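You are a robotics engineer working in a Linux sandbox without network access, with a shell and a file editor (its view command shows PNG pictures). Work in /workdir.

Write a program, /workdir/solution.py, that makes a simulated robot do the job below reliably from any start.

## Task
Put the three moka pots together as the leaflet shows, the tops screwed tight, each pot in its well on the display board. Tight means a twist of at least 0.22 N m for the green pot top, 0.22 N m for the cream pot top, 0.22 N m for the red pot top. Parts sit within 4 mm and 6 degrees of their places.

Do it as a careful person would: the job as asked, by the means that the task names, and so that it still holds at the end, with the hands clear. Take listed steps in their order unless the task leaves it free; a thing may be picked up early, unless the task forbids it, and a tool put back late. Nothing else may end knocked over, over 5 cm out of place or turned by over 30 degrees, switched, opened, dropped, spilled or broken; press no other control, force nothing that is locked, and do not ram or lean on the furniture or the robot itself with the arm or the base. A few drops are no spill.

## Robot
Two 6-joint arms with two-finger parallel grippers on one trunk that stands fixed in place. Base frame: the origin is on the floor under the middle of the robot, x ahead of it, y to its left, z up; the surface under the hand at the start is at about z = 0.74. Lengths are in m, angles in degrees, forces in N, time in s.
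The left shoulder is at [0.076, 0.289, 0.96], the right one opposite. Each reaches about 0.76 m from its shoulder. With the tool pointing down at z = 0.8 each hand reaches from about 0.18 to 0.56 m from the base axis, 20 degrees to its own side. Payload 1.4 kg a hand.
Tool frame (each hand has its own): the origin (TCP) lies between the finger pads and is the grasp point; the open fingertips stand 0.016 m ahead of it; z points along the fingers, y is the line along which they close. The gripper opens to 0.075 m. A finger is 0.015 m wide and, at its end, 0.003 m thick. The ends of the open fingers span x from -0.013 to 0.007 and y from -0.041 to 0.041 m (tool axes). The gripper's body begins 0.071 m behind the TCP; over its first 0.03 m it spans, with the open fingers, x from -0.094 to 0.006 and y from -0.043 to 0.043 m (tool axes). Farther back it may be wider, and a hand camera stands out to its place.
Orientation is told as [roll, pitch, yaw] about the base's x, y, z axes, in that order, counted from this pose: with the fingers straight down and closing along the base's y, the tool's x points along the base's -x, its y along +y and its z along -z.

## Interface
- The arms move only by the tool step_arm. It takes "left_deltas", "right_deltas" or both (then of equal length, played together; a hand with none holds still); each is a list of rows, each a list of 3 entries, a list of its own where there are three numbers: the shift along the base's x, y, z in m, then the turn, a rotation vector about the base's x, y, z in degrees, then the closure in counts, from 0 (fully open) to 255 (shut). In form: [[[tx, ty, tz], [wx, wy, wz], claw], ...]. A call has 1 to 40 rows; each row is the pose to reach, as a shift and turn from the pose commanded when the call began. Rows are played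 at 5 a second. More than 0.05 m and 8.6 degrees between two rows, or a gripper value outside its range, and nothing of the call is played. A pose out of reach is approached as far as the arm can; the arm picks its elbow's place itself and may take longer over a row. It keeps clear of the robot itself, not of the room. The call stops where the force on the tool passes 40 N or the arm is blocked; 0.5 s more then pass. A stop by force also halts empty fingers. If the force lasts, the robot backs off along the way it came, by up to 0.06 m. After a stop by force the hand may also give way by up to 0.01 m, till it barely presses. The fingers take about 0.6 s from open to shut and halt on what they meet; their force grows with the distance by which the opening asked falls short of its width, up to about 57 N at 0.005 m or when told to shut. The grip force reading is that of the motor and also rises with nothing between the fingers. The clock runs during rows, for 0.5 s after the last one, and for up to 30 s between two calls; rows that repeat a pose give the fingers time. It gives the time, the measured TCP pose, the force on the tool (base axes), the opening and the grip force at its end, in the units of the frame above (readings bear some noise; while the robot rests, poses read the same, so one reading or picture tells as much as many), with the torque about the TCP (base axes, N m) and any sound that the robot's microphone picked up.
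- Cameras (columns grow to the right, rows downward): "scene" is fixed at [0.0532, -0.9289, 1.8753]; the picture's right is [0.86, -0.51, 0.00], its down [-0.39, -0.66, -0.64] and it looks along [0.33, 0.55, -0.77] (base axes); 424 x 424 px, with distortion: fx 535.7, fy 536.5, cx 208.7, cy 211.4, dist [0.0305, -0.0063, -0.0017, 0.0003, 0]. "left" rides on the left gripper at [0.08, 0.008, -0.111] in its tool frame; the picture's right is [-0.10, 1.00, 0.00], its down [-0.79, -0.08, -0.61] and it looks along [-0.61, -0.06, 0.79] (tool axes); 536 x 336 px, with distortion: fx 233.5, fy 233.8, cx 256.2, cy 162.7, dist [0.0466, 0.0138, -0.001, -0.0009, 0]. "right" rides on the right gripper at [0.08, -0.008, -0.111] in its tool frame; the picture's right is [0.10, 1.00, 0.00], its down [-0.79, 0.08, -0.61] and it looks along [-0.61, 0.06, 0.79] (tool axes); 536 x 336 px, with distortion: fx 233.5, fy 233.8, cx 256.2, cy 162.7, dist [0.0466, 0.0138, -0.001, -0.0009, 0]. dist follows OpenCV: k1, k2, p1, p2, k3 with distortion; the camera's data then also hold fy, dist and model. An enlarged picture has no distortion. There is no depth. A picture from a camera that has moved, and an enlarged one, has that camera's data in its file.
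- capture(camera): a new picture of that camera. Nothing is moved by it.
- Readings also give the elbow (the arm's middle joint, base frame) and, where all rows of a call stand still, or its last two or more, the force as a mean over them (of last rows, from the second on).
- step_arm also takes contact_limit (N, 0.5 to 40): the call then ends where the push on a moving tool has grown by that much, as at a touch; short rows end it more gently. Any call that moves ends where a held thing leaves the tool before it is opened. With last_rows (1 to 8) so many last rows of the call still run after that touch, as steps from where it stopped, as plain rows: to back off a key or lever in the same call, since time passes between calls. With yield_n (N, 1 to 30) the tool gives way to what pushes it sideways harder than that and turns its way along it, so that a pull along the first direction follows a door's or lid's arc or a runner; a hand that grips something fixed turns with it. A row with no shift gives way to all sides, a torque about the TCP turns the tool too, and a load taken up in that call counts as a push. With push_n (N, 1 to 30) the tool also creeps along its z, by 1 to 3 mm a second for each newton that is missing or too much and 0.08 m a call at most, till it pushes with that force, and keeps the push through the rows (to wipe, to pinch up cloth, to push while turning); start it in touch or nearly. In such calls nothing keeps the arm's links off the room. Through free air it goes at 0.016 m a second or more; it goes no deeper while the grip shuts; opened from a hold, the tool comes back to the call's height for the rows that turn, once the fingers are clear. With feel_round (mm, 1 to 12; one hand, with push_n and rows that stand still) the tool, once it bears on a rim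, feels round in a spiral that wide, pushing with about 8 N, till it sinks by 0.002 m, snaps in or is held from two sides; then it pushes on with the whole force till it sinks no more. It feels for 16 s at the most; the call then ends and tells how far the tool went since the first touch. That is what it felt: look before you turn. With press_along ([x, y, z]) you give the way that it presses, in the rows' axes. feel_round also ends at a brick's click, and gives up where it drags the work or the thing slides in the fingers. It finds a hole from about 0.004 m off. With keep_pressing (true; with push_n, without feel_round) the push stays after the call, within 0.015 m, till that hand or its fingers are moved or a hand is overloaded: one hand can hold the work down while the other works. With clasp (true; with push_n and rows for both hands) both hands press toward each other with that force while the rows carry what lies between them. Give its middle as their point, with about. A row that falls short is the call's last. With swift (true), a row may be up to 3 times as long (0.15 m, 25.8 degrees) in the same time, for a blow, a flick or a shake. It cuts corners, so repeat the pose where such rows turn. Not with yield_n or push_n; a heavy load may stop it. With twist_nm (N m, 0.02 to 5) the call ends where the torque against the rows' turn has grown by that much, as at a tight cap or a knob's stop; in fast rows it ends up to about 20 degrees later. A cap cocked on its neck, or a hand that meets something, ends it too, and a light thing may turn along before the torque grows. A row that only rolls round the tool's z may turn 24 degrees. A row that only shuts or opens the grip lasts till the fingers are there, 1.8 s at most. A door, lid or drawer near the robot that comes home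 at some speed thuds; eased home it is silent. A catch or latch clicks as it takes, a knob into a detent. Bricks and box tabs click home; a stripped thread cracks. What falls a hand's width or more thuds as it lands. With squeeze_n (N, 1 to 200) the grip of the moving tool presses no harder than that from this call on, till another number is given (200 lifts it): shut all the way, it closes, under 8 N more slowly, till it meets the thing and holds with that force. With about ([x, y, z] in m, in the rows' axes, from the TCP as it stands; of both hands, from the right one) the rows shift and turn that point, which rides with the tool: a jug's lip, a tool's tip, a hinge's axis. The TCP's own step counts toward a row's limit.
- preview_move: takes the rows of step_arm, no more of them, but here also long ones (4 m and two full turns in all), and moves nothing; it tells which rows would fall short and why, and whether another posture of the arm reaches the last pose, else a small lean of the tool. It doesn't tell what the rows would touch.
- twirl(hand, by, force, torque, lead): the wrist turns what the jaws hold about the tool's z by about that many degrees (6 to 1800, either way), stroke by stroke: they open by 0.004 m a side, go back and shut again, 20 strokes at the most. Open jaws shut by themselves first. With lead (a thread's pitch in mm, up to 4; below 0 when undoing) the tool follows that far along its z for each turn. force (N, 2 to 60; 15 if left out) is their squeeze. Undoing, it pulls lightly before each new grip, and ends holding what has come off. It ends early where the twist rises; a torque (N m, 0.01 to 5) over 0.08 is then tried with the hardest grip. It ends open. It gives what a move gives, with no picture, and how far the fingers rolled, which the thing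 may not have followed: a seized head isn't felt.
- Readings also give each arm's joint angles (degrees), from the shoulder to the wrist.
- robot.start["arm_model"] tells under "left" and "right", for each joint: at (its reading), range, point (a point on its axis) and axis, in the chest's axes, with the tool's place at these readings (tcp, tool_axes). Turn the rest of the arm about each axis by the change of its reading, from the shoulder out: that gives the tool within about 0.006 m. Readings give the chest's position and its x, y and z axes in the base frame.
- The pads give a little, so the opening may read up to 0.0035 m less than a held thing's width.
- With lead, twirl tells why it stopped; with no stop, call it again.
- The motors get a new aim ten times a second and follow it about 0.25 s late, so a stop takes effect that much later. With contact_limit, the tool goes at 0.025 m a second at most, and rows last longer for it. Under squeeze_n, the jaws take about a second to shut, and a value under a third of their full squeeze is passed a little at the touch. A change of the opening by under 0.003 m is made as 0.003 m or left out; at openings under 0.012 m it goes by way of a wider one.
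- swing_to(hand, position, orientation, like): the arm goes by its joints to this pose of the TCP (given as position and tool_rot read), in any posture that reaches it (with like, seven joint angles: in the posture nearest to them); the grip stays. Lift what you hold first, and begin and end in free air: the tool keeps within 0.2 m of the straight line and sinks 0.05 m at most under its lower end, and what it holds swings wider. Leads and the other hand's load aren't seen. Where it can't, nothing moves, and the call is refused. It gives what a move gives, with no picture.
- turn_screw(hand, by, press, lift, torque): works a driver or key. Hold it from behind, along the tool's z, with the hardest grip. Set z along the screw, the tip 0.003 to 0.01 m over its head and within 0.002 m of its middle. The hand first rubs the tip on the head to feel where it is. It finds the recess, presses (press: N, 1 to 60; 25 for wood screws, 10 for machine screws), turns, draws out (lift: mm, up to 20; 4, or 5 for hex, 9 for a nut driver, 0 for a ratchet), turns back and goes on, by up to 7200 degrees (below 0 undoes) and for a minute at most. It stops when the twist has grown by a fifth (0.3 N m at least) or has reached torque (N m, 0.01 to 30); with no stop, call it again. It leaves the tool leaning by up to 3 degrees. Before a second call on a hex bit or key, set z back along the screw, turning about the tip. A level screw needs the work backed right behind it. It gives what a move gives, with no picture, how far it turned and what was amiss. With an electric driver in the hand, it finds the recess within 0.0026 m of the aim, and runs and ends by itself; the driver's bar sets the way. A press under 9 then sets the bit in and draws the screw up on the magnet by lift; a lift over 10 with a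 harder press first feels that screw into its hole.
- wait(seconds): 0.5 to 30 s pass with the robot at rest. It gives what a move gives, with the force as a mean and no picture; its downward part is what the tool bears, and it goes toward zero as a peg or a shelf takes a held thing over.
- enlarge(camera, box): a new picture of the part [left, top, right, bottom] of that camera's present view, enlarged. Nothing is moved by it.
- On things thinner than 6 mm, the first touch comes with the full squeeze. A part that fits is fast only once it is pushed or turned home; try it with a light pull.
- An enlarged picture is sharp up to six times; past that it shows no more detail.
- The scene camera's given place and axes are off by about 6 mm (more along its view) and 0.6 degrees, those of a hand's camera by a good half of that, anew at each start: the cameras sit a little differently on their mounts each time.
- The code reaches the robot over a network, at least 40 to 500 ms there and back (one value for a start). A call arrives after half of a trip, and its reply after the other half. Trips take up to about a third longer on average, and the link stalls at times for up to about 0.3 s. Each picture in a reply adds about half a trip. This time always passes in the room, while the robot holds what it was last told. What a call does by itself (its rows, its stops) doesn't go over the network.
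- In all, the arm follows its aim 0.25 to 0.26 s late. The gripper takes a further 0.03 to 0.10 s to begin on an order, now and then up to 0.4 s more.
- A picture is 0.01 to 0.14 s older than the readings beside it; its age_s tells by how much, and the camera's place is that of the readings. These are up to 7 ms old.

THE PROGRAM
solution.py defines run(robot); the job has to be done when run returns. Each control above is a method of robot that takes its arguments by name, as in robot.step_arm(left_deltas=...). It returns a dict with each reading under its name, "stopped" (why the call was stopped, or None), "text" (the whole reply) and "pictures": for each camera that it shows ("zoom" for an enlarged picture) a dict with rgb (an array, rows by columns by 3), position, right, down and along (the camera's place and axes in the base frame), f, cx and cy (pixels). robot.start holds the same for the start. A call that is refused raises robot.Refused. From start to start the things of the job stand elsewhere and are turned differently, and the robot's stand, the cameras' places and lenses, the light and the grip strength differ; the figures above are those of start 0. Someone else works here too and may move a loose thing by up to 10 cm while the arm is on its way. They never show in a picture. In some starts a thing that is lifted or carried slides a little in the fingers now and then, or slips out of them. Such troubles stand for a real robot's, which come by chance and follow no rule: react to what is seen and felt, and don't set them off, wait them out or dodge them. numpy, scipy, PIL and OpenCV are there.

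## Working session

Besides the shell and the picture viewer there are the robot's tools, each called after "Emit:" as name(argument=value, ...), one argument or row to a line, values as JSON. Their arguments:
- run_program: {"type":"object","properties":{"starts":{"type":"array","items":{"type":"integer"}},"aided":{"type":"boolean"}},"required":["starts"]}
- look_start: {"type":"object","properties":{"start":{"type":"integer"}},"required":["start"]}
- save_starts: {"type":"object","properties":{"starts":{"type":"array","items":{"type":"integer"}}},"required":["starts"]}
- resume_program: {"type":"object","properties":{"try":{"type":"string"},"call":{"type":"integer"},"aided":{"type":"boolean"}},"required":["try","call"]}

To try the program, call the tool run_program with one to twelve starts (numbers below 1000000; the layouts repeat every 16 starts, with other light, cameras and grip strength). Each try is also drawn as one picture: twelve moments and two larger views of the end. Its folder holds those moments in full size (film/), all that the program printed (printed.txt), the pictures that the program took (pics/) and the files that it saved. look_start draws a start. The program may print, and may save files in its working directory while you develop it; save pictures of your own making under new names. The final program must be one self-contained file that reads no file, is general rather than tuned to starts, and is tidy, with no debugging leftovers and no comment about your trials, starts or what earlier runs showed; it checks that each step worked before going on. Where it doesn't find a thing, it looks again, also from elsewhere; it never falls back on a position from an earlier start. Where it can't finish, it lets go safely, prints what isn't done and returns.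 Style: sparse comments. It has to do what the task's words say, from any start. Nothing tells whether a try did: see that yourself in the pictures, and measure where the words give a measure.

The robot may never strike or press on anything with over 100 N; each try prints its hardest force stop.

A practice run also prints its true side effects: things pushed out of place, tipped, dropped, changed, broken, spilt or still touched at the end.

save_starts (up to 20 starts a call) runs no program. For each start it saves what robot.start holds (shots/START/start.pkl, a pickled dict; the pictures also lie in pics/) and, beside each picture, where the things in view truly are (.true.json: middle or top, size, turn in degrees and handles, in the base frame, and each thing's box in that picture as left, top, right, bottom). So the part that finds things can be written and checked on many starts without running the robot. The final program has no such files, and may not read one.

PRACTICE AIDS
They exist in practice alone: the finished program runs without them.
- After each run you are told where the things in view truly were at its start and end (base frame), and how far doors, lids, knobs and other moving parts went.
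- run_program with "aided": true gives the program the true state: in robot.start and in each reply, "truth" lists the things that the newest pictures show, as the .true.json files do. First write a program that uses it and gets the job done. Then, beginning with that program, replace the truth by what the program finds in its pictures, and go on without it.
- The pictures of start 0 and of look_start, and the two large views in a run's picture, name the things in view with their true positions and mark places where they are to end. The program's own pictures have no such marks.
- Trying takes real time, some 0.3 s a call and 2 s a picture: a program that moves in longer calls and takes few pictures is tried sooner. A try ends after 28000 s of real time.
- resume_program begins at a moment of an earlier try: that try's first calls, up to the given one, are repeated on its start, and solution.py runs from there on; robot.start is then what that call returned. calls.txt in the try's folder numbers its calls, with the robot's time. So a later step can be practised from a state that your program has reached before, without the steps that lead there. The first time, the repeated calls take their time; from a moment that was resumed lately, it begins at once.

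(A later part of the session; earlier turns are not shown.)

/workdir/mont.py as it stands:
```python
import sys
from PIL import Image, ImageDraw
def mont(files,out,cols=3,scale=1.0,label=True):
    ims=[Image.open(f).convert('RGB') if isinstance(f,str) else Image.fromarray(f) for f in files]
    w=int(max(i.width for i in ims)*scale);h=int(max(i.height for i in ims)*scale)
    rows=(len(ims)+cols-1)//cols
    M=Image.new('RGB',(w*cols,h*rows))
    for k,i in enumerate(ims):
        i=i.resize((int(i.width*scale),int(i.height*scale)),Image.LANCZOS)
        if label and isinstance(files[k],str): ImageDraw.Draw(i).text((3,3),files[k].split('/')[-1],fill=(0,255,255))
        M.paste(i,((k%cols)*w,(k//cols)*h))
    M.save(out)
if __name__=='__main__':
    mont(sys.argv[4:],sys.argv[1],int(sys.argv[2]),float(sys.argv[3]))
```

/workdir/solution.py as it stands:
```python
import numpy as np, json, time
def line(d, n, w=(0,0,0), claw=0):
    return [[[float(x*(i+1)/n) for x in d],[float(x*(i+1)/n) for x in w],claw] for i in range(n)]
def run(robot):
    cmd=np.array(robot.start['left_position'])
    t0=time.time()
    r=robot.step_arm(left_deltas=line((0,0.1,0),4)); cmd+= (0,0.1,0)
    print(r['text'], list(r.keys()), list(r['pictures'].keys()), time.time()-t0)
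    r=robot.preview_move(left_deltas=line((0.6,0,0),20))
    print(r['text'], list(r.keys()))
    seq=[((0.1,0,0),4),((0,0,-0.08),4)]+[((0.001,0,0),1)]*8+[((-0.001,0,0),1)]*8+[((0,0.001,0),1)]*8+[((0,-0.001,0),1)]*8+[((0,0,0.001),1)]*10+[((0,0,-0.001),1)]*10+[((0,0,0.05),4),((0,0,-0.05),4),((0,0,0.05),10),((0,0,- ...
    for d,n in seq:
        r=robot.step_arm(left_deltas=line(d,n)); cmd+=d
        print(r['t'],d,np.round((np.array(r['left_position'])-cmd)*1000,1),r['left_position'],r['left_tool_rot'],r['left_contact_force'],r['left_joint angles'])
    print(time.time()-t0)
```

```bash
cd /workdir && cat > kin0.py <<'EOF'
import pickle, numpy as np
from scipy.spatial.transform import Rotation as Rot
np.set_printoptions(precision=4,suppress=True,linewidth=150)
for s in (0,1,7):
  d=pickle.load(open(f'shots/{s}/start.pkl','rb'))
  for h in ('left','right'):
    m=d['arm_model'][h]
    idx=[0,1,3,4,5,6]
    at=np.array(m['at'])[idx];P=np.array(m['point'])[idx];A=np.array(m['axis'])[idx]
    q=np.array([0,0,90,90,90,0.])
    R=np.eye(3);t=np.zeros(3)
    PP=[];AA=[]
    for i in range(6):
        PP.append(R@P[i]+t);AA.append(R@A[i])
        Ri=Rot.from_rotvec(A[i]/np.linalg.norm(A[i])*np.radians(q[i]-at[i])).as_matrix()
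        t=t+R@(P[i]-Ri@P[i]);R=R@Ri
    print(s,h,np.array(m['tcp'])+d['chest position']-d[h+'_position'])
    if s==0: print(np.hstack([PP,AA]))
    print(R@m['tcp']+t, (R@np.array(m['tool_axes']).T).ravel())
EOF
python3 kin0.py
```

```text
0 left [-0.0001  0.0002  0.0002]
[[ 0.06    0.3    -0.0409  0.      0.     -1.    ]
 [ 0.08    0.3    -0.      0.      1.      0.    ]
 [ 0.0799  0.3     0.264   0.      1.      0.    ]
 [ 0.325   0.3     0.324   0.      1.      0.    ]
 [ 0.3645  0.3     0.25    1.     -0.     -0.0001]
 [ 0.325   0.3001  0.2147  0.0001 -0.      1.    ]]
[0.281  0.3    0.0837] [-1.     -0.0001 -0.0001 -0.0001  1.      0.      0.0001  0.0001 -1.    ]
0 right [ 0.0002  0.0001 -0.0001]
[[ 0.06   -0.3    -0.0409  0.      0.      1.    ]
 [ 0.08   -0.3     0.      0.      1.      0.    ]
 [ 0.08   -0.3     0.264   0.      1.     -0.    ]
 [ 0.3249 -0.3     0.324   0.      1.     -0.    ]
 [ 0.3645 -0.2999  0.25   -1.      0.     -0.0001]
 [ 0.3251 -0.3     0.2147  0.0001 -0.     -1.    ]]
[ 0.2811 -0.3001  0.0837] [-1.     -0.      0.0001 -0.      1.     -0.     -0.0001 -0.     -1.    ]
1 left [0.     0.     0.0001]
[0.281  0.3    0.0837] [-1.     -0.0001  0.     -0.0001  1.     -0.0001  0.     -0.     -1.    ]
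1 right [-0.0001 -0.     -0.    ]
[ 0.281  -0.3     0.0836] [-1.      0.0001  0.0001  0.0001  1.     -0.0001 -0.0001 -0.     -1.    ]
7 left [ 0.0001 -0.0002 -0.0001]
[0.281  0.3    0.0837] [-1.     -0.     -0.0001 -0.      1.      0.      0.0001  0.     -1.    ]
7 right [ 0.     -0.0001  0.0001]
[ 0.281  -0.3     0.0837] [-1.      0.0002 -0.      0.0001  1.0001  0.0001 -0.      0.     -1.    ]
```

```bash
cd /workdir && mkdir -p src && cat > src/a_geom.py <<'EOF'
import math

import cv2
import numpy as np
from scipy import ndimage
from scipy.spatial.transform import Rotation

UP = np.array([0.0, 0.0, 1.0])
DEG = math.pi / 180


def rot(v):
    return cv2.Rodrigues(np.asarray(v, float))[0]


def rotvec(R):
    return Rotation.from_matrix(R).as_rotvec()


def rot_x(a):
    return rot((a, 0, 0))


def rot_y(a):
    return rot((0, a, 0))


def rot_z(a):
    return rot((0, 0, a))


def wrap(a):
    return (a + math.pi) % (2 * math.pi) - math.pi


def norm(v):
    return float(np.linalg.norm(v))


def unit(v):
    return np.asarray(v, float) / max(norm(v), 1e-12)


def pose(p=(0, 0, 0), R=None):
    T = np.eye(4)
    T[:3, 3] = p
    if R is not None:
        T[:3, :3] = R
    return T


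def inv(T):
    return pose(-T[:3, :3].T @ T[:3, 3], T[:3, :3].T)


def apply(T, pts):
    return np.asarray(pts) @ T[:3, :3].T + T[:3, 3]


def blend(A, B, s):
    turn = rot(s * rotvec(B[:3, :3] @ A[:3, :3].T))
    return pose(A[:3, 3] + s * (B[:3, 3] - A[:3, 3]), turn @ A[:3, :3])
EOF
cat > devlib.py <<'EOF'
exec(open('/workdir/src/a_geom.py').read())
import pickle, time
SIDE={'left':1,'right':-1}
FORE=math.hypot(.245,.06);FA=math.atan2(.06,.245)
WRIST=np.array([.044,0,.1663])
def base(h): return np.array([.06,.3*SIDE[h],.96])
def myq(h,r):
    s=SIDE[h]
    return np.radians([-s*r[0],r[1],r[3]-90,r[4]-90,s*(r[5]-90),s*r[6]])
def limits(h):
    lo=myq(h,[-148,-88,0,2,-88,2,-118]);hi=myq(h,[173,118,0,175,88,178,118])
    return np.minimum(lo,hi),np.maximum(lo,hi)
def frames(h,q):
    T1=pose(base(h),rot_z(q[0]));T2=T1@pose((.02,0,0),rot_y(q[1]));T3=T2@pose((0,0,.264),rot_y(q[2]))
    T4=T3@pose((.245,0,.06),rot_y(q[3]));T5=T4@pose((0,0,-.074),rot_x(q[4]));T6=T5@pose((0,0,0),rot_z(q[5]))
    return [T1,T2,T3,T4,T5,T6,T6@pose(-WRIST)]
def fk(h,q): return frames(h,q)[-1]
def ik(h,T):
    W=apply(T,WRIST)-base(h);a=math.atan2(W[1],W[0])
    M=rot_z(-a)@T[:3,:3]
    p=math.atan2(M[0,2],M[2,2]);q5=-math.asin(M[1,2]);q6=math.atan2(M[1,0],M[1,1])
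    r=math.hypot(W[0],W[1])-.02+.074*math.sin(p);z=W[2]+.074*math.cos(p);d=math.hypot(r,z)
    if d>=.264+FORE: return None
    q2=math.atan2(r,z)-math.acos((.264**2+d*d-FORE**2)/(2*.264*d))
    q3=math.pi/2+FA-math.acos((.264**2+FORE**2-d*d)/(2*.264*FORE))
    return np.array([a,q2,q3,p-q2-q3,q5,q6])
def ok(h,T,m=0.0):
    q=ik(h,T)
    if q is None: return False
    lo,hi=limits(h)
    return bool(np.all(q>lo+m) and np.all(q<hi-m) and q[2]>(28-90)*DEG)
def hand_pose(p,yaw,tilt=0): return pose(p,rot_z(yaw)@rot_y(-tilt))
def read(r,h): return pose(r[h+'_position'],Rotation.from_euler('xyz',r[h+'_tool_rot'],degrees=True).as_matrix())
class Dev:
    def __init__(s,robot):
        s.robot=robot;s.r=robot.start;s.cmd={h:read(s.r,h) for h in SIDE}
        s.claw={h:(0 if s.r[h+'_finger_gap']>.074 else 255 if s.r[h+'_gripper_force']>4 else int(255*(1-s.r[h+'_finger_gap']/.075))) for h in SIDE};s.data=[];s.truth={}
        s.note(s.r)
    def note(s,r):
        if 'left_position' in r: s.r=r
        t=r.get('truth')
        if t:
            for x in (t['things'] if isinstance(t,dict) else t): s.truth[x['name']]=x
        return r
    def play(s,h,Ts,claws=None,**kw):
        r=None
        for k in range(0,len(Ts),40):
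            C=s.cmd[h]
            rows=[[[float(x) for x in T[:3,3]-C[:3,3]],[float(x) for x in rotvec(T[:3,:3]@C[:3,:3].T)/DEG],int(s.claw[h] if claws is None else claws[k+i])] for i,T in enumerate(Ts[k:k+40])]
            r=s.note(s.robot.step_arm(**{h+'_deltas':rows},**kw))
            s.cmd[h]=Ts[k:k+40][-1];s.claw[h]=rows[-1][2]
            if r['stopped'] or 'push_n' in kw or 'yield_n' in kw:
                if r['stopped']: print('STOP',r['stopped'])
                s.cmd[h]=read(r,h);break
        return r
    def move(s,h,T,step=.035,turn=7,**kw):
        C=s.cmd[h]
        n=max(1,math.ceil(max(norm(T[:3,3]-C[:3,3])/step,norm(rotvec(T[:3,:3]@C[:3,:3].T))/DEG/turn)))
        return s.play(h,[blend(C,T,(i+1)/n) for i in range(n)],**kw)
    def jmove(s,h,T):
        q0=ik(h,s.cmd[h]);q1=ik(h,T);n=1
        while True:
            Ts=[fk(h,q0+(q1-q0)*i/n) for i in range(n+1)]
            if all(norm(a[:3,3]-b[:3,3])<.045 and norm(rotvec(a[:3,:3]@b[:3,:3].T))<8*DEG for a,b in zip(Ts,Ts[1:])): break
            n+=1
        return s.play(h,Ts[1:])
    def grip(s,h,gap,n=1,**kw):
        s.claw[h]=int(np.clip(round(255*(1-gap/.075)),0,255))
        return s.play(h,[s.cmd[h]]*n,**kw)
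    def shot(s,cam,box=None,tag=''):
        r=s.robot.capture(camera=cam) if box is None else s.robot.enlarge(camera=cam,box=box)
        s.note(r)
        p=r['pictures'][cam if box is None else 'zoom']
        s.data.append(dict(cam=cam,pic=p,tag=tag,r={k:v for k,v in s.r.items() if k not in('pictures','truth','text')},truth={k:dict(v) for k,v in s.truth.items()},box=box))
        return p
    def save(s,name='data.pkl'): pickle.dump(s.data,open(name,'wb'))
    def show(s,h,tag=''):
        r=s.r
        print(tag,r['t'],r[h+'_position'],r[h+'_tool_rot'],'F',r[h+'_contact_force'],'T',r[h+'_torque'],'gap',r[h+'_finger_gap'],r[h+'_gripper_force'],{k:v for k,v in r.items() if not k.startswith(('left_','right_','chest','left joints','right joints')) and k not in('t','text','pictures','truth','arm_model') and v})
    def tr(s,n):
        t=s.truth[n];return (n,t['centre'],'yaw',t['yaw'],'tilt',t['tilt'],t['foot_top_z'])
EOF
cat > exp_collect.py <<'EOF'
def run(robot):
    d=Dev(robot);t0=time.time()
    rng=np.random.default_rng(int(abs(robot.start['left_position'][0])*1e4))
    B=d.truth['beech display board']['centre']
    park={h:fk(h,np.array([SIDE[h]*80,-15,25,-10,0,0])*DEG) for h in SIDE}
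    for h in SIDE: d.jmove(h,park[h])
    d.shot('scene',tag='scene')
    for h in SIDE:
        n=0
        views=[]
        while n<14:
            yaw=rng.uniform(-130,130)*DEG;tilt=rng.choice([0,0,0,15,25])*DEG;z=rng.uniform(.88,1.02)
            c=np.array([B[0]+.05,B[1]+SIDE[h]*rng.uniform(0,.15),z]);back=(z+.11-.74)*math.tan(20*DEG+tilt)-.08-.111*math.sin(tilt)
            T=hand_pose(c-rot_z(yaw)@(back,0,0),yaw,tilt)
            if ok(h,T,2*DEG) and T[0,3]>.22 and apply(T,(-.1,0,.11))[0]>.2 and apply(T,(.1,0,.11))[0]>.2 and apply(T,(-.1,0,.11))[0]<.55: views.append(T);n+=1
        views.sort(key=lambda T:ik(h,T)[5])
        up=lambda T:hand_pose((T[0,3],T[1,3],max(T[2,3],.93)),math.atan2(T[1,0],T[0,0]))
        for y in (.42,.3,.15):
            T=hand_pose((.29,y*SIDE[h],1.015),0);d.jmove(h,T);d.shot(h,tag='survey')
        for T in views:
            d.jmove(h,T);t1=time.time();d.shot(h,tag='board');print(time.time()-t1)
        r=robot.enlarge(camera=h,box=[130,0,390,160]);print(r['text'],r.keys(),r['pictures']['zoom']['rgb'].shape)
        r=robot.capture(camera=h);print(r['text'],r.keys())
        d.jmove(h,hand_pose((.29,.3*SIDE[h],1.015),0))
        d.jmove(h,park[h])
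    d.save();print(time.time()-t0)
EOF
cat > mk.sh <<'EOF'
#!/bin/bash
cd /workdir; (cat src/a_geom.py; tail -n +2 devlib.py; cat "$@") > solution.py
EOF
chmod +x mk.sh; ./mk.sh exp_collect.py; python3 -c "
from devlib import *
d=pickle.load(open('shots/0/start.pkl','rb'))
for h in SIDE:
    q=myq(h,d[h+'_joint angles']);print(np.round(fk(h,q)-read(d,h),4));print((ik(h,read(d,h))-q)/DEG)
"
```

```text
[[ 0.     -0.0017  0.0012 -0.0001]
 [ 0.0017  0.      0.0011  0.0001]
 [-0.0012 -0.0011  0.      0.    ]
 [ 0.      0.      0.      0.    ]]
[-0.05191438  0.02153583 -0.03119804 -0.0090819   0.09006551 -0.04813208]
[[ 0.      0.0017 -0.0002  0.0002]
 [-0.0017  0.     -0.0004  0.    ]
 [ 0.0002  0.0004 -0.     -0.0002]
 [ 0.      0.      0.      0.    ]]
[ 0.03145497 -0.01223675 -0.0293238   0.06299188 -0.01607886  0.06841893]
```

Emit:
run_program(
  starts=[0,7,9],
  aided=true,
)

```text
start 0: the program ran to its end; ended at 77 s after 79 calls; force stops 0; side effects: none; picture: runs/004_start0/film.png
truly, at the start (base frame, m): beech display board middle [0.355, -0.156, 0.749], turned -93.0 degrees; small boiler middle [0.558, 0.042, 0.766], turned -31.0 degrees; small coffee funnel middle [0.638, -0.257, 0.762], turned -94.0 degrees; small filter plate middle [0.484, -0.089, 0.762], turned -87.0 degrees; green pot lid middle [0.403, -0.566, 0.754], turned 165.0 degrees; medium boiler middle [0.327, 0.13, 0.77], turned -156.0 degrees; medium coffee funnel middle [0.485, 0.139, 0.766], turned -80.0 degrees; medium filter plate middle [0.489, -0.169, 0.762], turned -87.0 degrees; cream pot lid middle [0.36, 0.243, 0.754], turned -81.0 degrees; large boiler middle [0.697, 0.085, 0.774], turned 73.0 degrees; large coffee funnel middle [0.563,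 -0.164, 0.776], turned -87.0 degrees; large filter plate middle [0.494, -0.249, 0.762], turned -87.0 degrees; red pot lid middle [0.571, 0.239, 0.754], turned -96.0 degrees; green pot top middle [0.576, -0.369, 0.773], turned -26.0 degrees; cream pot top middle [0.396, -0.447, 0.777], turned -156.0 degrees; red pot top middle [0.54, -0.53, 0.781], turned 58.0 degrees
truly, at the end (base frame, m): beech display board middle [0.355, -0.156, 0.749], turned -93.0 degrees; small boiler middle [0.558, 0.042, 0.766], turned -31.0 degrees; small coffee funnel middle [0.638, -0.257, 0.762], turned -94.0 degrees; small filter plate middle [0.484, -0.089, 0.762], turned -87.0 degrees; green pot lid middle [0.403, -0.566, 0.754], turned 165.0 degrees; medium boiler middle [0.327, 0.13, 0.77], turned -156.0 degrees; medium coffee funnel middle [0.485, 0.139, 0.766], turned -80.0 degrees; medium filter plate middle [0.489, -0.169, 0.762], turned -87.0 degrees; cream pot lid middle [0.36, 0.243, 0.754], turned -81.0 degrees; large boiler middle [0.697, 0.085, 0.774], turned 73.0 degrees; large coffee funnel middle [0.563, -0.164, 0.776], turned -87.0 degrees; large filter plate middle [0.494, -0.249, 0.762], turned -87.0 degrees; red pot lid middle [0.571, 0.239, 0.754], turned -96.0 degrees; green pot top middle [0.576, -0.369, 0.773], turned -26.0 degrees; cream pot top middle [0.396, -0.447, 0.777], turned -156.0 degrees; red pot top middle [0.54, -0.53, 0.781], turned 58.0 degrees
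0.6898400783538818
0.7429144382476807
0.6070706844329834
0.5982551574707031
0.760246992111206
0.8439462184906006
0.6284694671630859
0.6251792907714844
0.6099286079406738
1.1458063125610352
0.6584959030151367
0.7136380672454834
0.6429693698883057
0.9036681652069092
2.09 times; it has an f, cx and cy of its own dict_keys(['stopped', 'text', '2.09 times; it has an f, cx and cy of its own', 'truth', 'pictures']) (332, 536, 3)
taken dict_keys(['stopped', 'text', 'taken', 'truth', 'pictures'])
0.6929309368133545
0.7408616542816162
0.9796853065490723
0.6496598720550537
0.600440263748169
0.6492550373077393
1.0019872188568115
0.7672123908996582
0.6709837913513184
0.6808617115020752
1.1471657752990723
0.6488471031188965
0.6106743812561035
0.6392757892608643
2.09 times; it has an f, cx and cy of its own dict_keys(['stopped', 'text', '2.09 times; it has an f, cx and cy of its own', 'truth', 'pictures']) (332, 536, 3)
taken dict_keys(['stopped', 'text', 'taken', 'truth', 'pictures'])
78.60338497161865

start 7: the program ran to its end; ended at 71 s after 79 calls; force stops 0; side effects: none; picture: runs/004_start7/film.png
truly, at the start (base frame, m): beech display board middle [0.275, -0.072, 0.749], turned -94.0 degrees; small boiler middle [0.43, 0.15, 0.766], turned -70.0 degrees; small coffee funnel middle [0.479, -0.171, 0.768], turned -99.0 degrees; small filter plate middle [0.431, -0.001, 0.762], turned -99.0 degrees; green pot lid middle [0.257, -0.494, 0.754], turned 106.0 degrees; medium boiler middle [0.344, 0.286, 0.77], turned 150.0 degrees; medium coffee funnel middle [0.536, 0.084, 0.766], turned 102.0 degrees; medium filter plate middle [0.418, -0.08, 0.762], turned -99.0 degrees; cream pot lid middle [0.301, 0.397, 0.754], turned 118.0 degrees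; large boiler middle [0.473, 0.315, 0.774], turned 108.0 degrees; large coffee funnel middle [0.541, 0.167, 0.77], turned -164.0 degrees; large filter plate middle [0.406, -0.159, 0.762], turned -99.0 degrees; red pot lid middle [0.441, 0.436, 0.754], turned 72.0 degrees; green pot top middle [0.394, -0.516, 0.773], turned -111.0 degrees; cream pot top middle [0.308, -0.375, 0.777], turned -180.0 degrees; red pot top middle [0.465, -0.3, 0.781], turned -1.0 degrees
truly, at the end (base frame, m): beech display board middle [0.275, -0.072, 0.749], turned -94.0 degrees; small boiler middle [0.43, 0.15, 0.766], turned -70.0 degrees; small coffee funnel middle [0.479, -0.171, 0.768], turned -99.0 degrees; small filter plate middle [0.431, -0.001, 0.762], turned -99.0 degrees; green pot lid middle [0.257, -0.494, 0.754], turned 106.0 degrees; medium boiler middle [0.344, 0.286, 0.77], turned 150.0 degrees; medium coffee funnel middle [0.536, 0.084, 0.766], turned 102.0 degrees; medium filter plate middle [0.418, -0.08, 0.762], turned -99.0 degrees; cream pot lid middle [0.301, 0.397, 0.754], turned 118.0 degrees; large boiler middle [0.473, 0.315, 0.774], turned 108.0 degrees; large coffee funnel middle [0.541, 0.167, 0.77], turned -164.0 degrees; large filter plate middle [0.406, -0.159, 0.762], turned -99.0 degrees; red pot lid middle [0.441, 0.436, 0.754], turned 72.0 degrees; green pot top middle [0.394, -0.516, 0.773], turned -111.0 degrees; cream pot top middle [0.308, -0.375, 0.777], turned -180.0 degrees; red pot top middle [0.465, -0.3, 0.781], turned -1.0 degrees
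0.6183621883392334
1.0876190662384033
0.6795682907104492
0.5807063579559326
0.6007180213928223
0.816725492477417
0.6670520305633545
0.6459767818450928
0.9575717449188232
0.6064090728759766
0.6178445816040039
0.5328032970428467
0.6898500919342041
1.0006911754608154
2.09 times; it has an f, cx and cy of its own dict_keys(['stopped', 'text', '2.09 times; it has an f, cx and cy of its own', 'truth', 'pictures']) (332, 536, 3)
taken dict_keys(['stopped', 'text', 'taken', 'truth', 'pictures'])
0.7096052169799805
0.6250789165496826
0.9775309562683105
0.5839099884033203
0.6169252395629883
0.7320880889892578
0.6288931369781494
0.9681310653686523
0.8007035255432129
0.8454663753509521
0.596247673034668
0.9086110591888428
0.5856685638427734
0.7054228782653809
2.09 times; it has an f, cx and cy of its own dict_keys(['stopped', 'text', '2.09 times; it has an f, cx and cy of its own', 'truth', 'pictures']) (332, 536, 3)
taken dict_keys(['stopped', 'text', 'taken', 'truth', 'pictures'])
73.81361985206604

start 9: the program ran to its end; ended at 73 s after 79 calls; force stops 0; side effects: none; picture: runs/004_start9/film.png
truly, at the start (base frame, m): beech display board middle [0.247, 0.083, 0.749], turned -93.0 degrees; small boiler middle [0.573, 0.256, 0.766], turned 17.0 degrees; small coffee funnel middle [0.504, -0.092, 0.768], turned -86.0 degrees; small filter plate middle [0.419, 0.063, 0.762], turned -86.0 degrees; green pot lid middle [0.247, -0.44, 0.754], turned 3.0 degrees; medium boiler middle [0.334, 0.386, 0.77], turned -178.0 degrees; medium coffee funnel middle [0.493, 0.068, 0.772], turned -86.0 degrees; medium filter plate middle [0.424, -0.017, 0.762], turned -86.0 degrees; cream pot lid middle [0.223, 0.388, 0.754], turned -76.0 degrees; large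 boiler middle [0.412, 0.249, 0.774], turned 157.0 degrees; large coffee funnel middle [0.498, -0.012, 0.776], turned -86.0 degrees; large filter plate middle [0.43, -0.097, 0.762], turned -86.0 degrees; red pot lid middle [0.478, 0.368, 0.754], turned -22.0 degrees; green pot top middle [0.447, -0.245, 0.773], turned 3.0 degrees; cream pot top middle [0.261, -0.237, 0.777], turned 13.0 degrees; red pot top middle [0.398, -0.416, 0.781], turned 140.0 degrees
truly, at the end (base frame, m): beech display board middle [0.247, 0.083, 0.749], turned -93.0 degrees; small boiler middle [0.573, 0.256, 0.766], turned 17.0 degrees; small coffee funnel middle [0.504, -0.092, 0.768], turned -86.0 degrees; small filter plate middle [0.419, 0.063, 0.762], turned -86.0 degrees; green pot lid middle [0.247, -0.44, 0.754], turned 3.0 degrees; medium boiler middle [0.334, 0.386, 0.77], turned -178.0 degrees; medium coffee funnel middle [0.493, 0.068, 0.772], turned -86.0 degrees; medium filter plate middle [0.424, -0.017, 0.762], turned -86.0 degrees; cream pot lid middle [0.223, 0.388, 0.754], turned -76.0 degrees; large boiler middle [0.412, 0.249, 0.774], turned 157.0 degrees; large coffee funnel middle [0.498, -0.012, 0.776], turned -86.0 degrees; large filter plate middle [0.43, -0.097, 0.762], turned -86.0 degrees; red pot lid middle [0.478, 0.368, 0.754], turned -22.0 degrees; green pot top middle [0.447, -0.245, 0.773], turned 3.0 degrees; cream pot top middle [0.261, -0.237, 0.777], turned 13.0 degrees; red pot top middle [0.398, -0.416, 0.781], turned 140.0 degrees
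0.965425968170166
0.6892940998077393
1.046388864517212
0.6821589469909668
0.6289780139923096
0.5567193031311035
0.5802643299102783
0.9389748573303223
0.7055833339691162
0.6502845287322998
0.6011192798614502
0.903813362121582
0.6278839111328125
0.5870571136474609
2.09 times; it has an f, cx and cy of its own dict_keys(['stopped', 'text', '2.09 times; it has an f, cx and cy of its own', 'truth', 'pictures']) (332, 536, 3)
taken dict_keys(['stopped', 'text', 'taken', 'truth', 'pictures'])
0.9510889053344727
0.6140012741088867
0.6696691513061523
1.1968882083892822
0.7373833656311035
0.6787350177764893
0.6633102893829346
0.960963249206543
0.6426153182983398
0.6276099681854248
0.7166156768798828
0.8536946773529053
0.6720080375671387
0.8625888824462891
2.09 times; it has an f, cx and cy of its own dict_keys(['stopped', 'text', '2.09 times; it has an f, cx and cy of its own', 'truth', 'pictures']) (332, 536, 3)
taken dict_keys(['stopped', 'text', 'taken', 'truth', 'pictures'])
76.73261547088623
```

```bash
cd /workdir; ls runs/004*
```

```text
runs/004_start0:
calls.txt
data.pkl
film
film.png
pics
printed.txt
solution.py

runs/004_start7:
calls.txt
data.pkl
film
film.png
pics
printed.txt
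solution.py

runs/004_start9:
calls.txt
data.pkl
film
film.png
pics
printed.txt
solution.py
```

```bash
cd /workdir && python3 -c "
import pickle
from mont import mont
ims=[]
for s in (0,7,9):
    D=pickle.load(open(f'runs/004_start{s}/data.pkl','rb'))
    ims+=[d['pic']['rgb'] for d in D if d['tag']=='survey'][1::3]+[D[8]['pic']['rgb']]
for s in (0,7,9):
    D=pickle.load(open(f'runs/004_start{s}/data.pkl','rb'))
    ims+=[D[0]['pic']['rgb']]
mont(ims,'tmp/a.png',3)
from devlib import *
for d in D[1:8]:
    p=d['pic'];C=pose(p['position'],np.array([p['right'],p['down'],p['along']]).T)
    X=inv(read(d['r'],d['cam']))@C
    print(np.round(X[:3,3],4),np.round(rotvec(X[:3,:3])/DEG,2))
"
```

```text
[-0.0802  0.0081  0.1114] [110.03  99.74  33.99]
[-0.0802  0.0083  0.1109] [109.98  99.71  34.15]
[-0.0803  0.0085  0.1111] [109.87  99.74  34.17]
[-0.08    0.0086  0.1112] [110.02  99.74  34.1 ]
[-0.0801  0.0084  0.1111] [109.95  99.72  34.1 ]
[-0.0806  0.0084  0.1108] [109.89  99.8   34.1 ]
[-0.0795  0.0086  0.1112] [110.02  99.74  34.01]
```

View /workdir/tmp/a.png

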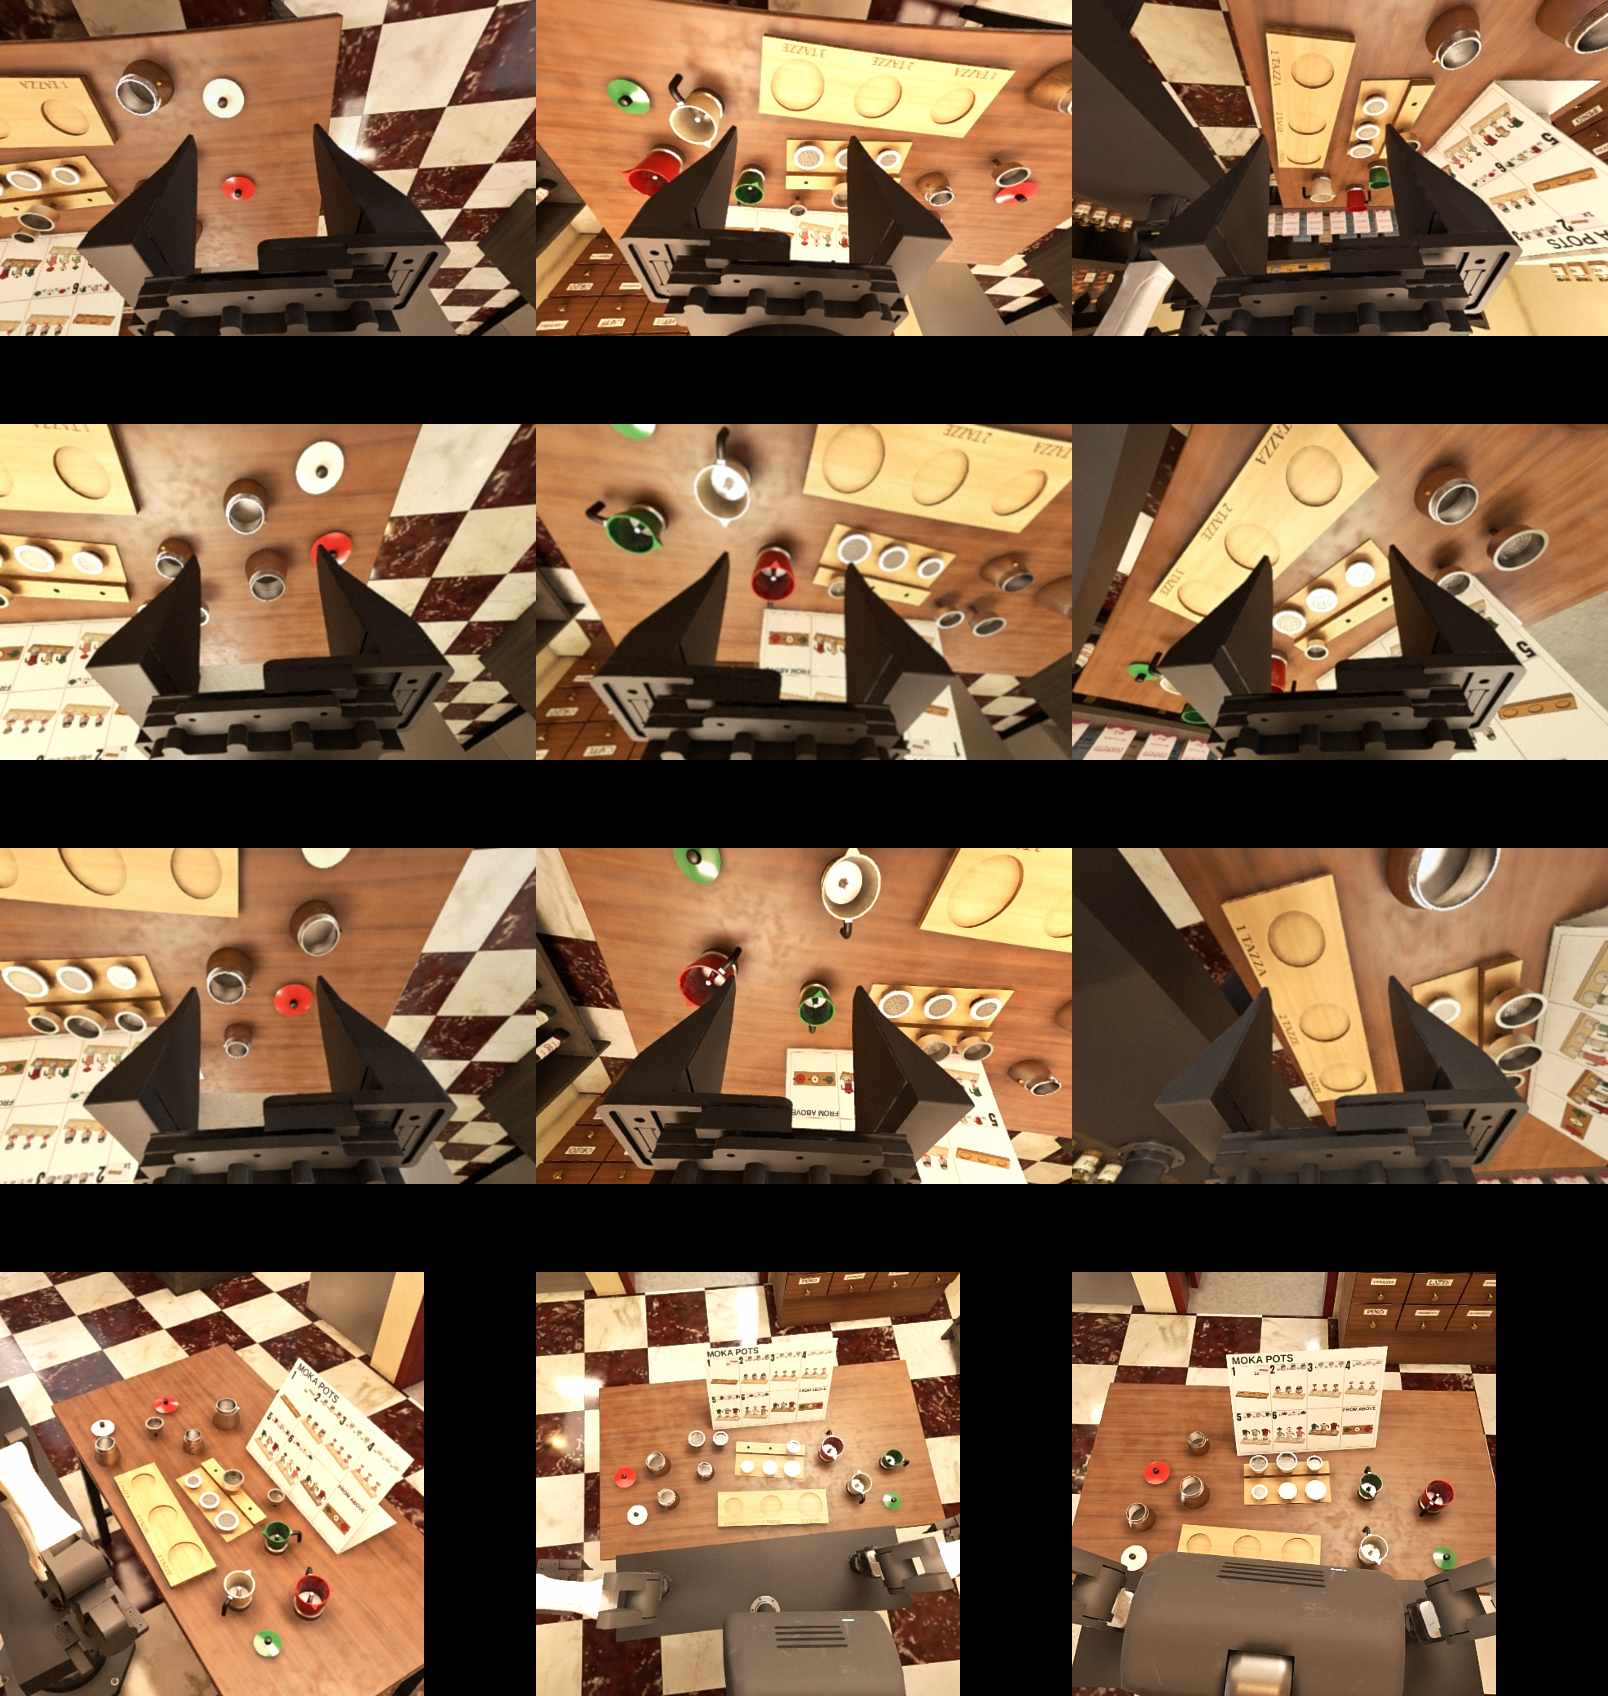

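```bash
cd /workdir && cat >> devlib.py <<'EOF'
def proj(p,X):
    c=(np.asarray(X,float)-p['position'])@np.array([p['right'],p['down'],p['along']]).T
    return cv2.projectPoints(c.reshape(-1,3),np.zeros(3),np.zeros(3),np.array([[p['f'],0,p['cx']],[0,p.get('fy',p['f']),p['cy']],[0,0,1.]]),np.asarray(p.get('dist',np.zeros(5)),float))[0].reshape(-1,2)
EOF
cat > exp_zoom.py <<'EOF'
def run(robot):
    d=Dev(robot);t0=time.time()
    park={h:fk(h,np.array([SIDE[h]*80,-15,25,-10,0,0])*DEG) for h in SIDE}
    for h in SIDE: d.jmove(h,park[h])
    p=d.shot('scene',tag='scene')
    for n,t in list(d.truth.items()):
        cs=[np.array(t['centre'])]
        if 'board' in n: cs=[cs[0]+rot_z(t['yaw']*DEG)@(x,0,0) for x in(-.125,0,.125)]
        for c in cs:
            u=proj(p,c)[0];w=max(35,p['f']*(.09 if 'board' in n else .07)/norm(c-p['position']))
            u=np.clip(u,w,424-w)
            d.shot('scene',[int(u[0]-w),int(u[1]-w),int(u[0]+w),int(u[1]+w)],tag=n)
    for h in SIDE:
        d.jmove(h,hand_pose((.29,.3*SIDE[h],.95),0))
        for n,t in list(d.truth.items()):
            if 'board' in n: continue
            c=np.array(t['centre'])
            if 'pot top' in n: c=c-rot_z(t['yaw']*DEG)@(.012,0,0)
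            if c[1]*SIDE[h]<0: continue
            a=math.atan2(c[1]-base(h)[1],c[0]-.06)
            T=hand_pose((c[0],c[1],t['foot_top_z'][1]+.04),a)
            U=hand_pose((c[0],c[1],.87),a)
            if not (ok(h,T) and ok(h,U)): continue
            d.jmove(h,U);d.move(h,T);p=d.shot(h,tag=n);d.shot(h,[135,15,403,183],tag=n);d.move(h,U)
        d.jmove(h,hand_pose((.29,.3*SIDE[h],.95),0))
        d.jmove(h,park[h])
    d.save();print(time.time()-t0)
EOF
./mk.sh exp_zoom.py
```

```text
(no output)
```

Emit:
run_program(
  starts=[1,2,8,10,12],
  aided=true,
)

```text
start 1: the program ran to its end; ended at 47 s after 52 calls; force stops 0; side effects: none; picture: runs/005_start1/film.png
truly, at the start (base frame, m): beech display board middle [0.323, -0.068, 0.749], turned -92.0 degrees; small boiler middle [0.308, 0.346, 0.766], turned -130.0 degrees; small coffee funnel middle [0.57, -0.132, 0.768], turned -81.0 degrees; small filter plate middle [0.473, 0.015, 0.762], turned -81.0 degrees; green pot lid middle [0.293, -0.462, 0.754], turned 10.0 degrees; medium boiler middle [0.521, 0.142, 0.77], turned 164.0 degrees; medium coffee funnel middle [0.573, 0.027, 0.766], turned -81.0 degrees; medium filter plate middle [0.485, -0.064, 0.762], turned -81.0 degrees; cream pot lid middle [0.326, 0.207, 0.754], turned 99.0 degrees; large boiler middle [0.644, 0.191, 0.774], turned 92.0 degrees; large coffee funnel middle [0.558, -0.053, 0.776], turned -81.0 degrees; large filter plate middle [0.497, -0.143, 0.762], turned -81.0 degrees; red pot lid middle [0.548, 0.307, 0.754], turned 36.0 degrees; green pot top middle [0.561, -0.25, 0.773], turned -7.0 degrees; cream pot top middle [0.313, -0.339, 0.777], turned 9.0 degrees; red pot top middle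 [0.518, -0.401, 0.781], turned -128.0 degrees
truly, at the end (base frame, m): beech display board middle [0.323, -0.068, 0.749], turned -92.0 degrees; small boiler middle [0.308, 0.346, 0.766], turned -130.0 degrees; small coffee funnel middle [0.57, -0.132, 0.768], turned -81.0 degrees; small filter plate middle [0.473, 0.015, 0.762], turned -81.0 degrees; green pot lid middle [0.293, -0.462, 0.754], turned 10.0 degrees; medium boiler middle [0.521, 0.142, 0.77], turned 164.0 degrees; medium coffee funnel middle [0.573, 0.027, 0.766], turned -81.0 degrees; medium filter plate middle [0.485, -0.064, 0.762], turned -81.0 degrees; cream pot lid middle [0.326, 0.207, 0.754], turned 99.0 degrees; large boiler middle [0.644, 0.191, 0.774], turned 92.0 degrees; large coffee funnel middle [0.558, -0.053, 0.776], turned -81.0 degrees; large filter plate middle [0.497, -0.143, 0.762], turned -81.0 degrees; red pot lid middle [0.548, 0.307, 0.754], turned 36.0 degrees; green pot top middle [0.561, -0.25, 0.773], turned -7.0 degrees; cream pot top middle [0.313, -0.339, 0.777], turned 9.0 degrees; red pot top middle [0.518, -0.401, 0.781], turned -128.0 degrees
47.64638876914978

start 2: the program ran to its end; ended at 68 s after 82 calls; force stops 0; side effects: none; picture: runs/005_start2/film.png
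truly, at the start (base frame, m): beech display board middle [0.275, -0.024, 0.749], turned -97.0 degrees; small boiler middle [0.52, 0.265, 0.766], turned -147.0 degrees; small coffee funnel middle [0.532, -0.128, 0.762], turned -98.0 degrees; small filter plate middle [0.411, 0.06, 0.762], turned -90.0 degrees; green pot lid middle [0.323, -0.436, 0.754], turned 123.0 degrees; medium boiler middle [0.241, 0.288, 0.77], turned 76.0 degrees; medium coffee funnel middle [0.519, 0.06, 0.766], turned -94.0 degrees; medium filter plate middle [0.411, -0.02, 0.762], turned -90.0 degrees; cream pot lid middle [0.221, 0.428, 0.754], turned 100.0 degrees; large boiler middle [0.372, 0.302, 0.774], turned -81.0 degrees; large coffee funnel middle [0.485, -0.02, 0.776], turned -90.0 degrees; large filter plate middle [0.411, -0.1, 0.762], turned -90.0 degrees; red pot lid middle [0.354, 0.427, 0.754], turned -122.0 degrees; green pot top middle [0.435, -0.241, 0.773], turned -4.0 degrees; cream pot top middle [0.264, -0.3, 0.777], turned 34.0 degrees; red pot top middle [0.526, -0.375, 0.781], turned -99.0 degrees
truly, at the end (base frame, m): beech display board middle [0.275, -0.024, 0.749], turned -97.0 degrees; small boiler middle [0.52, 0.265, 0.766], turned -147.0 degrees; small coffee funnel middle [0.532, -0.128, 0.762], turned -98.0 degrees; green pot lid middle [0.323, -0.436, 0.754], turned 123.0 degrees; medium coffee funnel middle [0.519, 0.06, 0.766], turned -94.0 degrees; large boiler middle [0.372, 0.302, 0.774], turned -81.0 degrees; large coffee funnel middle [0.485, -0.02, 0.776], turned -90.0 degrees; large filter plate middle [0.411, -0.1, 0.762], turned -90.0 degrees; red pot lid middle [0.354, 0.427, 0.754], turned -122.0 degrees; green pot top middle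 [0.386, -0.294, 0.773], turned -6.0 degrees; cream pot top middle [0.264, -0.3, 0.777], turned 34.0 degrees; red pot top middle [0.526, -0.375, 0.781], turned -99.0 degrees
72.3271963596344

start 8: the program ran to its end; ended at 82 s after 87 calls; force stops 0; side effects: none; picture: runs/005_start8/film.png
truly, at the start (base frame, m): beech display board middle [0.291, -0.014, 0.749], turned -87.0 degrees; small boiler middle [0.373, 0.41, 0.766], turned 55.0 degrees; small coffee funnel middle [0.485, -0.1, 0.768], turned -90.0 degrees; small filter plate middle [0.411, 0.06, 0.762], turned -90.0 degrees; green pot lid middle [0.273, -0.433, 0.754], turned 165.0 degrees; medium boiler middle [0.244, 0.25, 0.77], turned -93.0 degrees; medium coffee funnel middle [0.485, 0.06, 0.772], turned -90.0 degrees; medium filter plate middle [0.411, -0.02, 0.762], turned -90.0 degrees; cream pot lid middle [0.255, 0.428, 0.754], turned 18.0 degrees; large boiler middle [0.371, 0.276, 0.774], turned -106.0 degrees; large coffee funnel middle [0.509, 0.182, 0.77], turned 100.0 degrees; large filter plate middle [0.411, -0.1, 0.762], turned -90.0 degrees; red pot lid middle [0.628, 0.324, 0.754], turned -149.0 degrees; green pot top middle [0.439, -0.204, 0.773], turned 13.0 degrees; cream pot top middle [0.29, -0.332, 0.777], turned 11.0 degrees; red pot top middle [0.457, -0.366, 0.781], turned -68.0 degrees
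truly, at the end (base frame, m): beech display board middle [0.291, -0.014, 0.749], turned -87.0 degrees; small boiler middle [0.341, 0.483, 0.766], turned 54.0 degrees; small coffee funnel middle [0.485, -0.1, 0.768], turned -90.0 degrees; small filter plate middle [0.411, 0.06, 0.762], turned -90.0 degrees; green pot lid middle [0.273, -0.433, 0.754], turned 165.0 degrees; medium boiler middle [0.244, 0.25, 0.77], turned -93.0 degrees; medium coffee funnel middle [0.485, 0.06, 0.772], turned -90.0 degrees; medium filter plate middle [0.411, -0.02, 0.762], turned -90.0 degrees; cream pot lid middle [0.255, 0.428, 0.754], turned 18.0 degrees; large boiler middle [0.371, 0.276, 0.774], turned -106.0 degrees; large coffee funnel middle [0.509, 0.182, 0.77], turned 100.0 degrees; large filter plate middle [0.411, -0.1, 0.762], turned -90.0 degrees; red pot lid middle [0.628, 0.324, 0.754], turned -149.0 degrees; green pot top middle [0.439, -0.204, 0.773], turned 13.0 degrees; cream pot top middle [0.29, -0.332, 0.777], turned 11.0 degrees; red pot top middle [0.457, -0.366, 0.781], turned -68.0 degrees
79.3728334903717

start 10: the program ran to its end; ended at 55 s after 72 calls; force stops 0; side effects: none; picture: runs/005_start10/film.png
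truly, at the start (base frame, m): beech display board middle [0.316, -0.137, 0.749], turned 93.0 degrees; small boiler middle [0.475, 0.18, 0.766], turned 158.0 degrees; small coffee funnel middle [0.53, -0.127, 0.768], turned -83.0 degrees; small filter plate middle [0.436, 0.022, 0.762], turned -83.0 degrees; green pot lid middle [0.427, -0.495, 0.754], turned -40.0 degrees; medium boiler middle [0.67, 0.159, 0.77], turned 126.0 degrees; medium coffee funnel middle [0.509, 0.032, 0.772], turned -83.0 degrees; medium filter plate middle [0.446, -0.057, 0.762], turned -83.0 degrees; cream pot lid middle [0.325, 0.319, 0.754], turned -42.0 degrees; large boiler middle [0.282, 0.183, 0.774], turned 113.0 degrees; large coffee funnel middle [0.519, -0.048, 0.776], turned -83.0 degrees; large filter plate middle [0.456, -0.136, 0.762], turned -83.0 degrees; red pot lid middle [0.449, 0.329, 0.754], turned -178.0 degrees; green pot top middle [0.483, -0.307, 0.773], turned -171.0 degrees; cream pot top middle [0.307, -0.388, 0.777], turned -174.0 degrees; red pot top middle [0.575, -0.464, 0.781], turned -75.0 degrees
truly, at the end (base frame, m): beech display board middle [0.316, -0.137, 0.749], turned 93.0 degrees; small boiler middle [0.475, 0.18, 0.766], turned 158.0 degrees; small coffee funnel middle [0.53, -0.127, 0.768], turned -83.0 degrees; small filter plate middle [0.436, 0.022, 0.762], turned -83.0 degrees; green pot lid middle [0.427, -0.495, 0.754], turned -40.0 degrees; medium boiler middle [0.67, 0.159, 0.77], turned 126.0 degrees; medium coffee funnel middle [0.509, 0.032, 0.772], turned -83.0 degrees; medium filter plate middle [0.446, -0.057, 0.762], turned -83.0 degrees; cream pot lid middle [0.325, 0.319, 0.754], turned -42.0 degrees; large boiler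 middle [0.282, 0.183, 0.774], turned 113.0 degrees; large coffee funnel middle [0.519, -0.048, 0.776], turned -83.0 degrees; large filter plate middle [0.456, -0.136, 0.762], turned -83.0 degrees; red pot lid middle [0.449, 0.329, 0.754], turned -178.0 degrees; green pot top middle [0.483, -0.307, 0.773], turned -171.0 degrees; cream pot top middle [0.307, -0.388, 0.777], turned -174.0 degrees; red pot top middle [0.575, -0.464, 0.781], turned -75.0 degrees
61.64276671409607

start 12: the program ran to its end; ended at 71 s after 87 calls; force stops 0; side effects: none; picture: runs/005_start12/film.png
truly, at the start (base frame, m): beech display board middle [0.249, 0.039, 0.749], turned -88.0 degrees; small boiler middle [0.594, 0.347, 0.766], turned -159.0 degrees; small coffee funnel middle [0.505, 0.03, 0.762], turned 1.0 degrees; small filter plate middle [0.388, 0.115, 0.762], turned -80.0 degrees; green pot lid middle [0.328, -0.33, 0.754], turned 0.0 degrees; medium boiler middle [0.261, 0.323, 0.77], turned -170.0 degrees; medium coffee funnel middle [0.461, 0.128, 0.772], turned -80.0 degrees; medium filter plate middle [0.401, 0.036, 0.762], turned -80.0 degrees; cream pot lid middle [0.269, 0.434, 0.754], turned 111.0 degrees; large boiler middle [0.373, 0.311, 0.774], turned -78.0 degrees; large coffee funnel middle [0.483, 0.223, 0.77], turned 174.0 degrees; large filter plate middle [0.415, -0.043, 0.762], turned -80.0 degrees; red pot lid middle [0.47, 0.509, 0.754], turned 9.0 degrees; green pot top middle [0.484, -0.19, 0.773], turned 0.0 degrees; cream pot top middle [0.302, -0.217, 0.777], turned 7.0 degrees; red pot top middle [0.546, -0.322, 0.781], turned -59.0 degrees
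truly, at the end (base frame, m): beech display board middle [0.249, 0.039, 0.749], turned -88.0 degrees; small boiler middle [0.594, 0.347, 0.766], turned -159.0 degrees; small coffee funnel middle [0.505, 0.03, 0.762], turned 1.0 degrees; small filter plate middle [0.388, 0.115, 0.762], turned -80.0 degrees; green pot lid middle [0.328, -0.33, 0.754], turned 0.0 degrees; medium boiler middle [0.261, 0.323, 0.77], turned -170.0 degrees; medium coffee funnel middle [0.461, 0.128, 0.772], turned -80.0 degrees; medium filter plate middle [0.401, 0.036, 0.762], turned -80.0 degrees; cream pot lid middle [0.269, 0.434, 0.754], turned 111.0 degrees; large boiler middle [0.373, 0.311, 0.774], turned -78.0 degrees; large coffee funnel middle [0.483, 0.223, 0.77], turned 174.0 degrees; large filter plate middle [0.415, -0.043, 0.762], turned -80.0 degrees; red pot lid middle [0.47, 0.509, 0.754], turned 9.0 degrees; green pot top middle [0.484, -0.19, 0.773], turned 0.0 degrees; cream pot top middle [0.302, -0.217, 0.777], turned 7.0 degrees; red pot top middle [0.546, -0.322, 0.781], turned -59.0 degrees
75.14394617080688
```

```bash
cd /workdir; python3 -c "
import pickle
from mont import mont
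D=pickle.load(open(f'runs/005_start8/data.pkl','rb'))
ims=[d['pic']['rgb'] for d in D if d['cam']!='scene' and d['box']]
mont(ims,'tmp/a.png',3)
"
```

```text
(no output)
```

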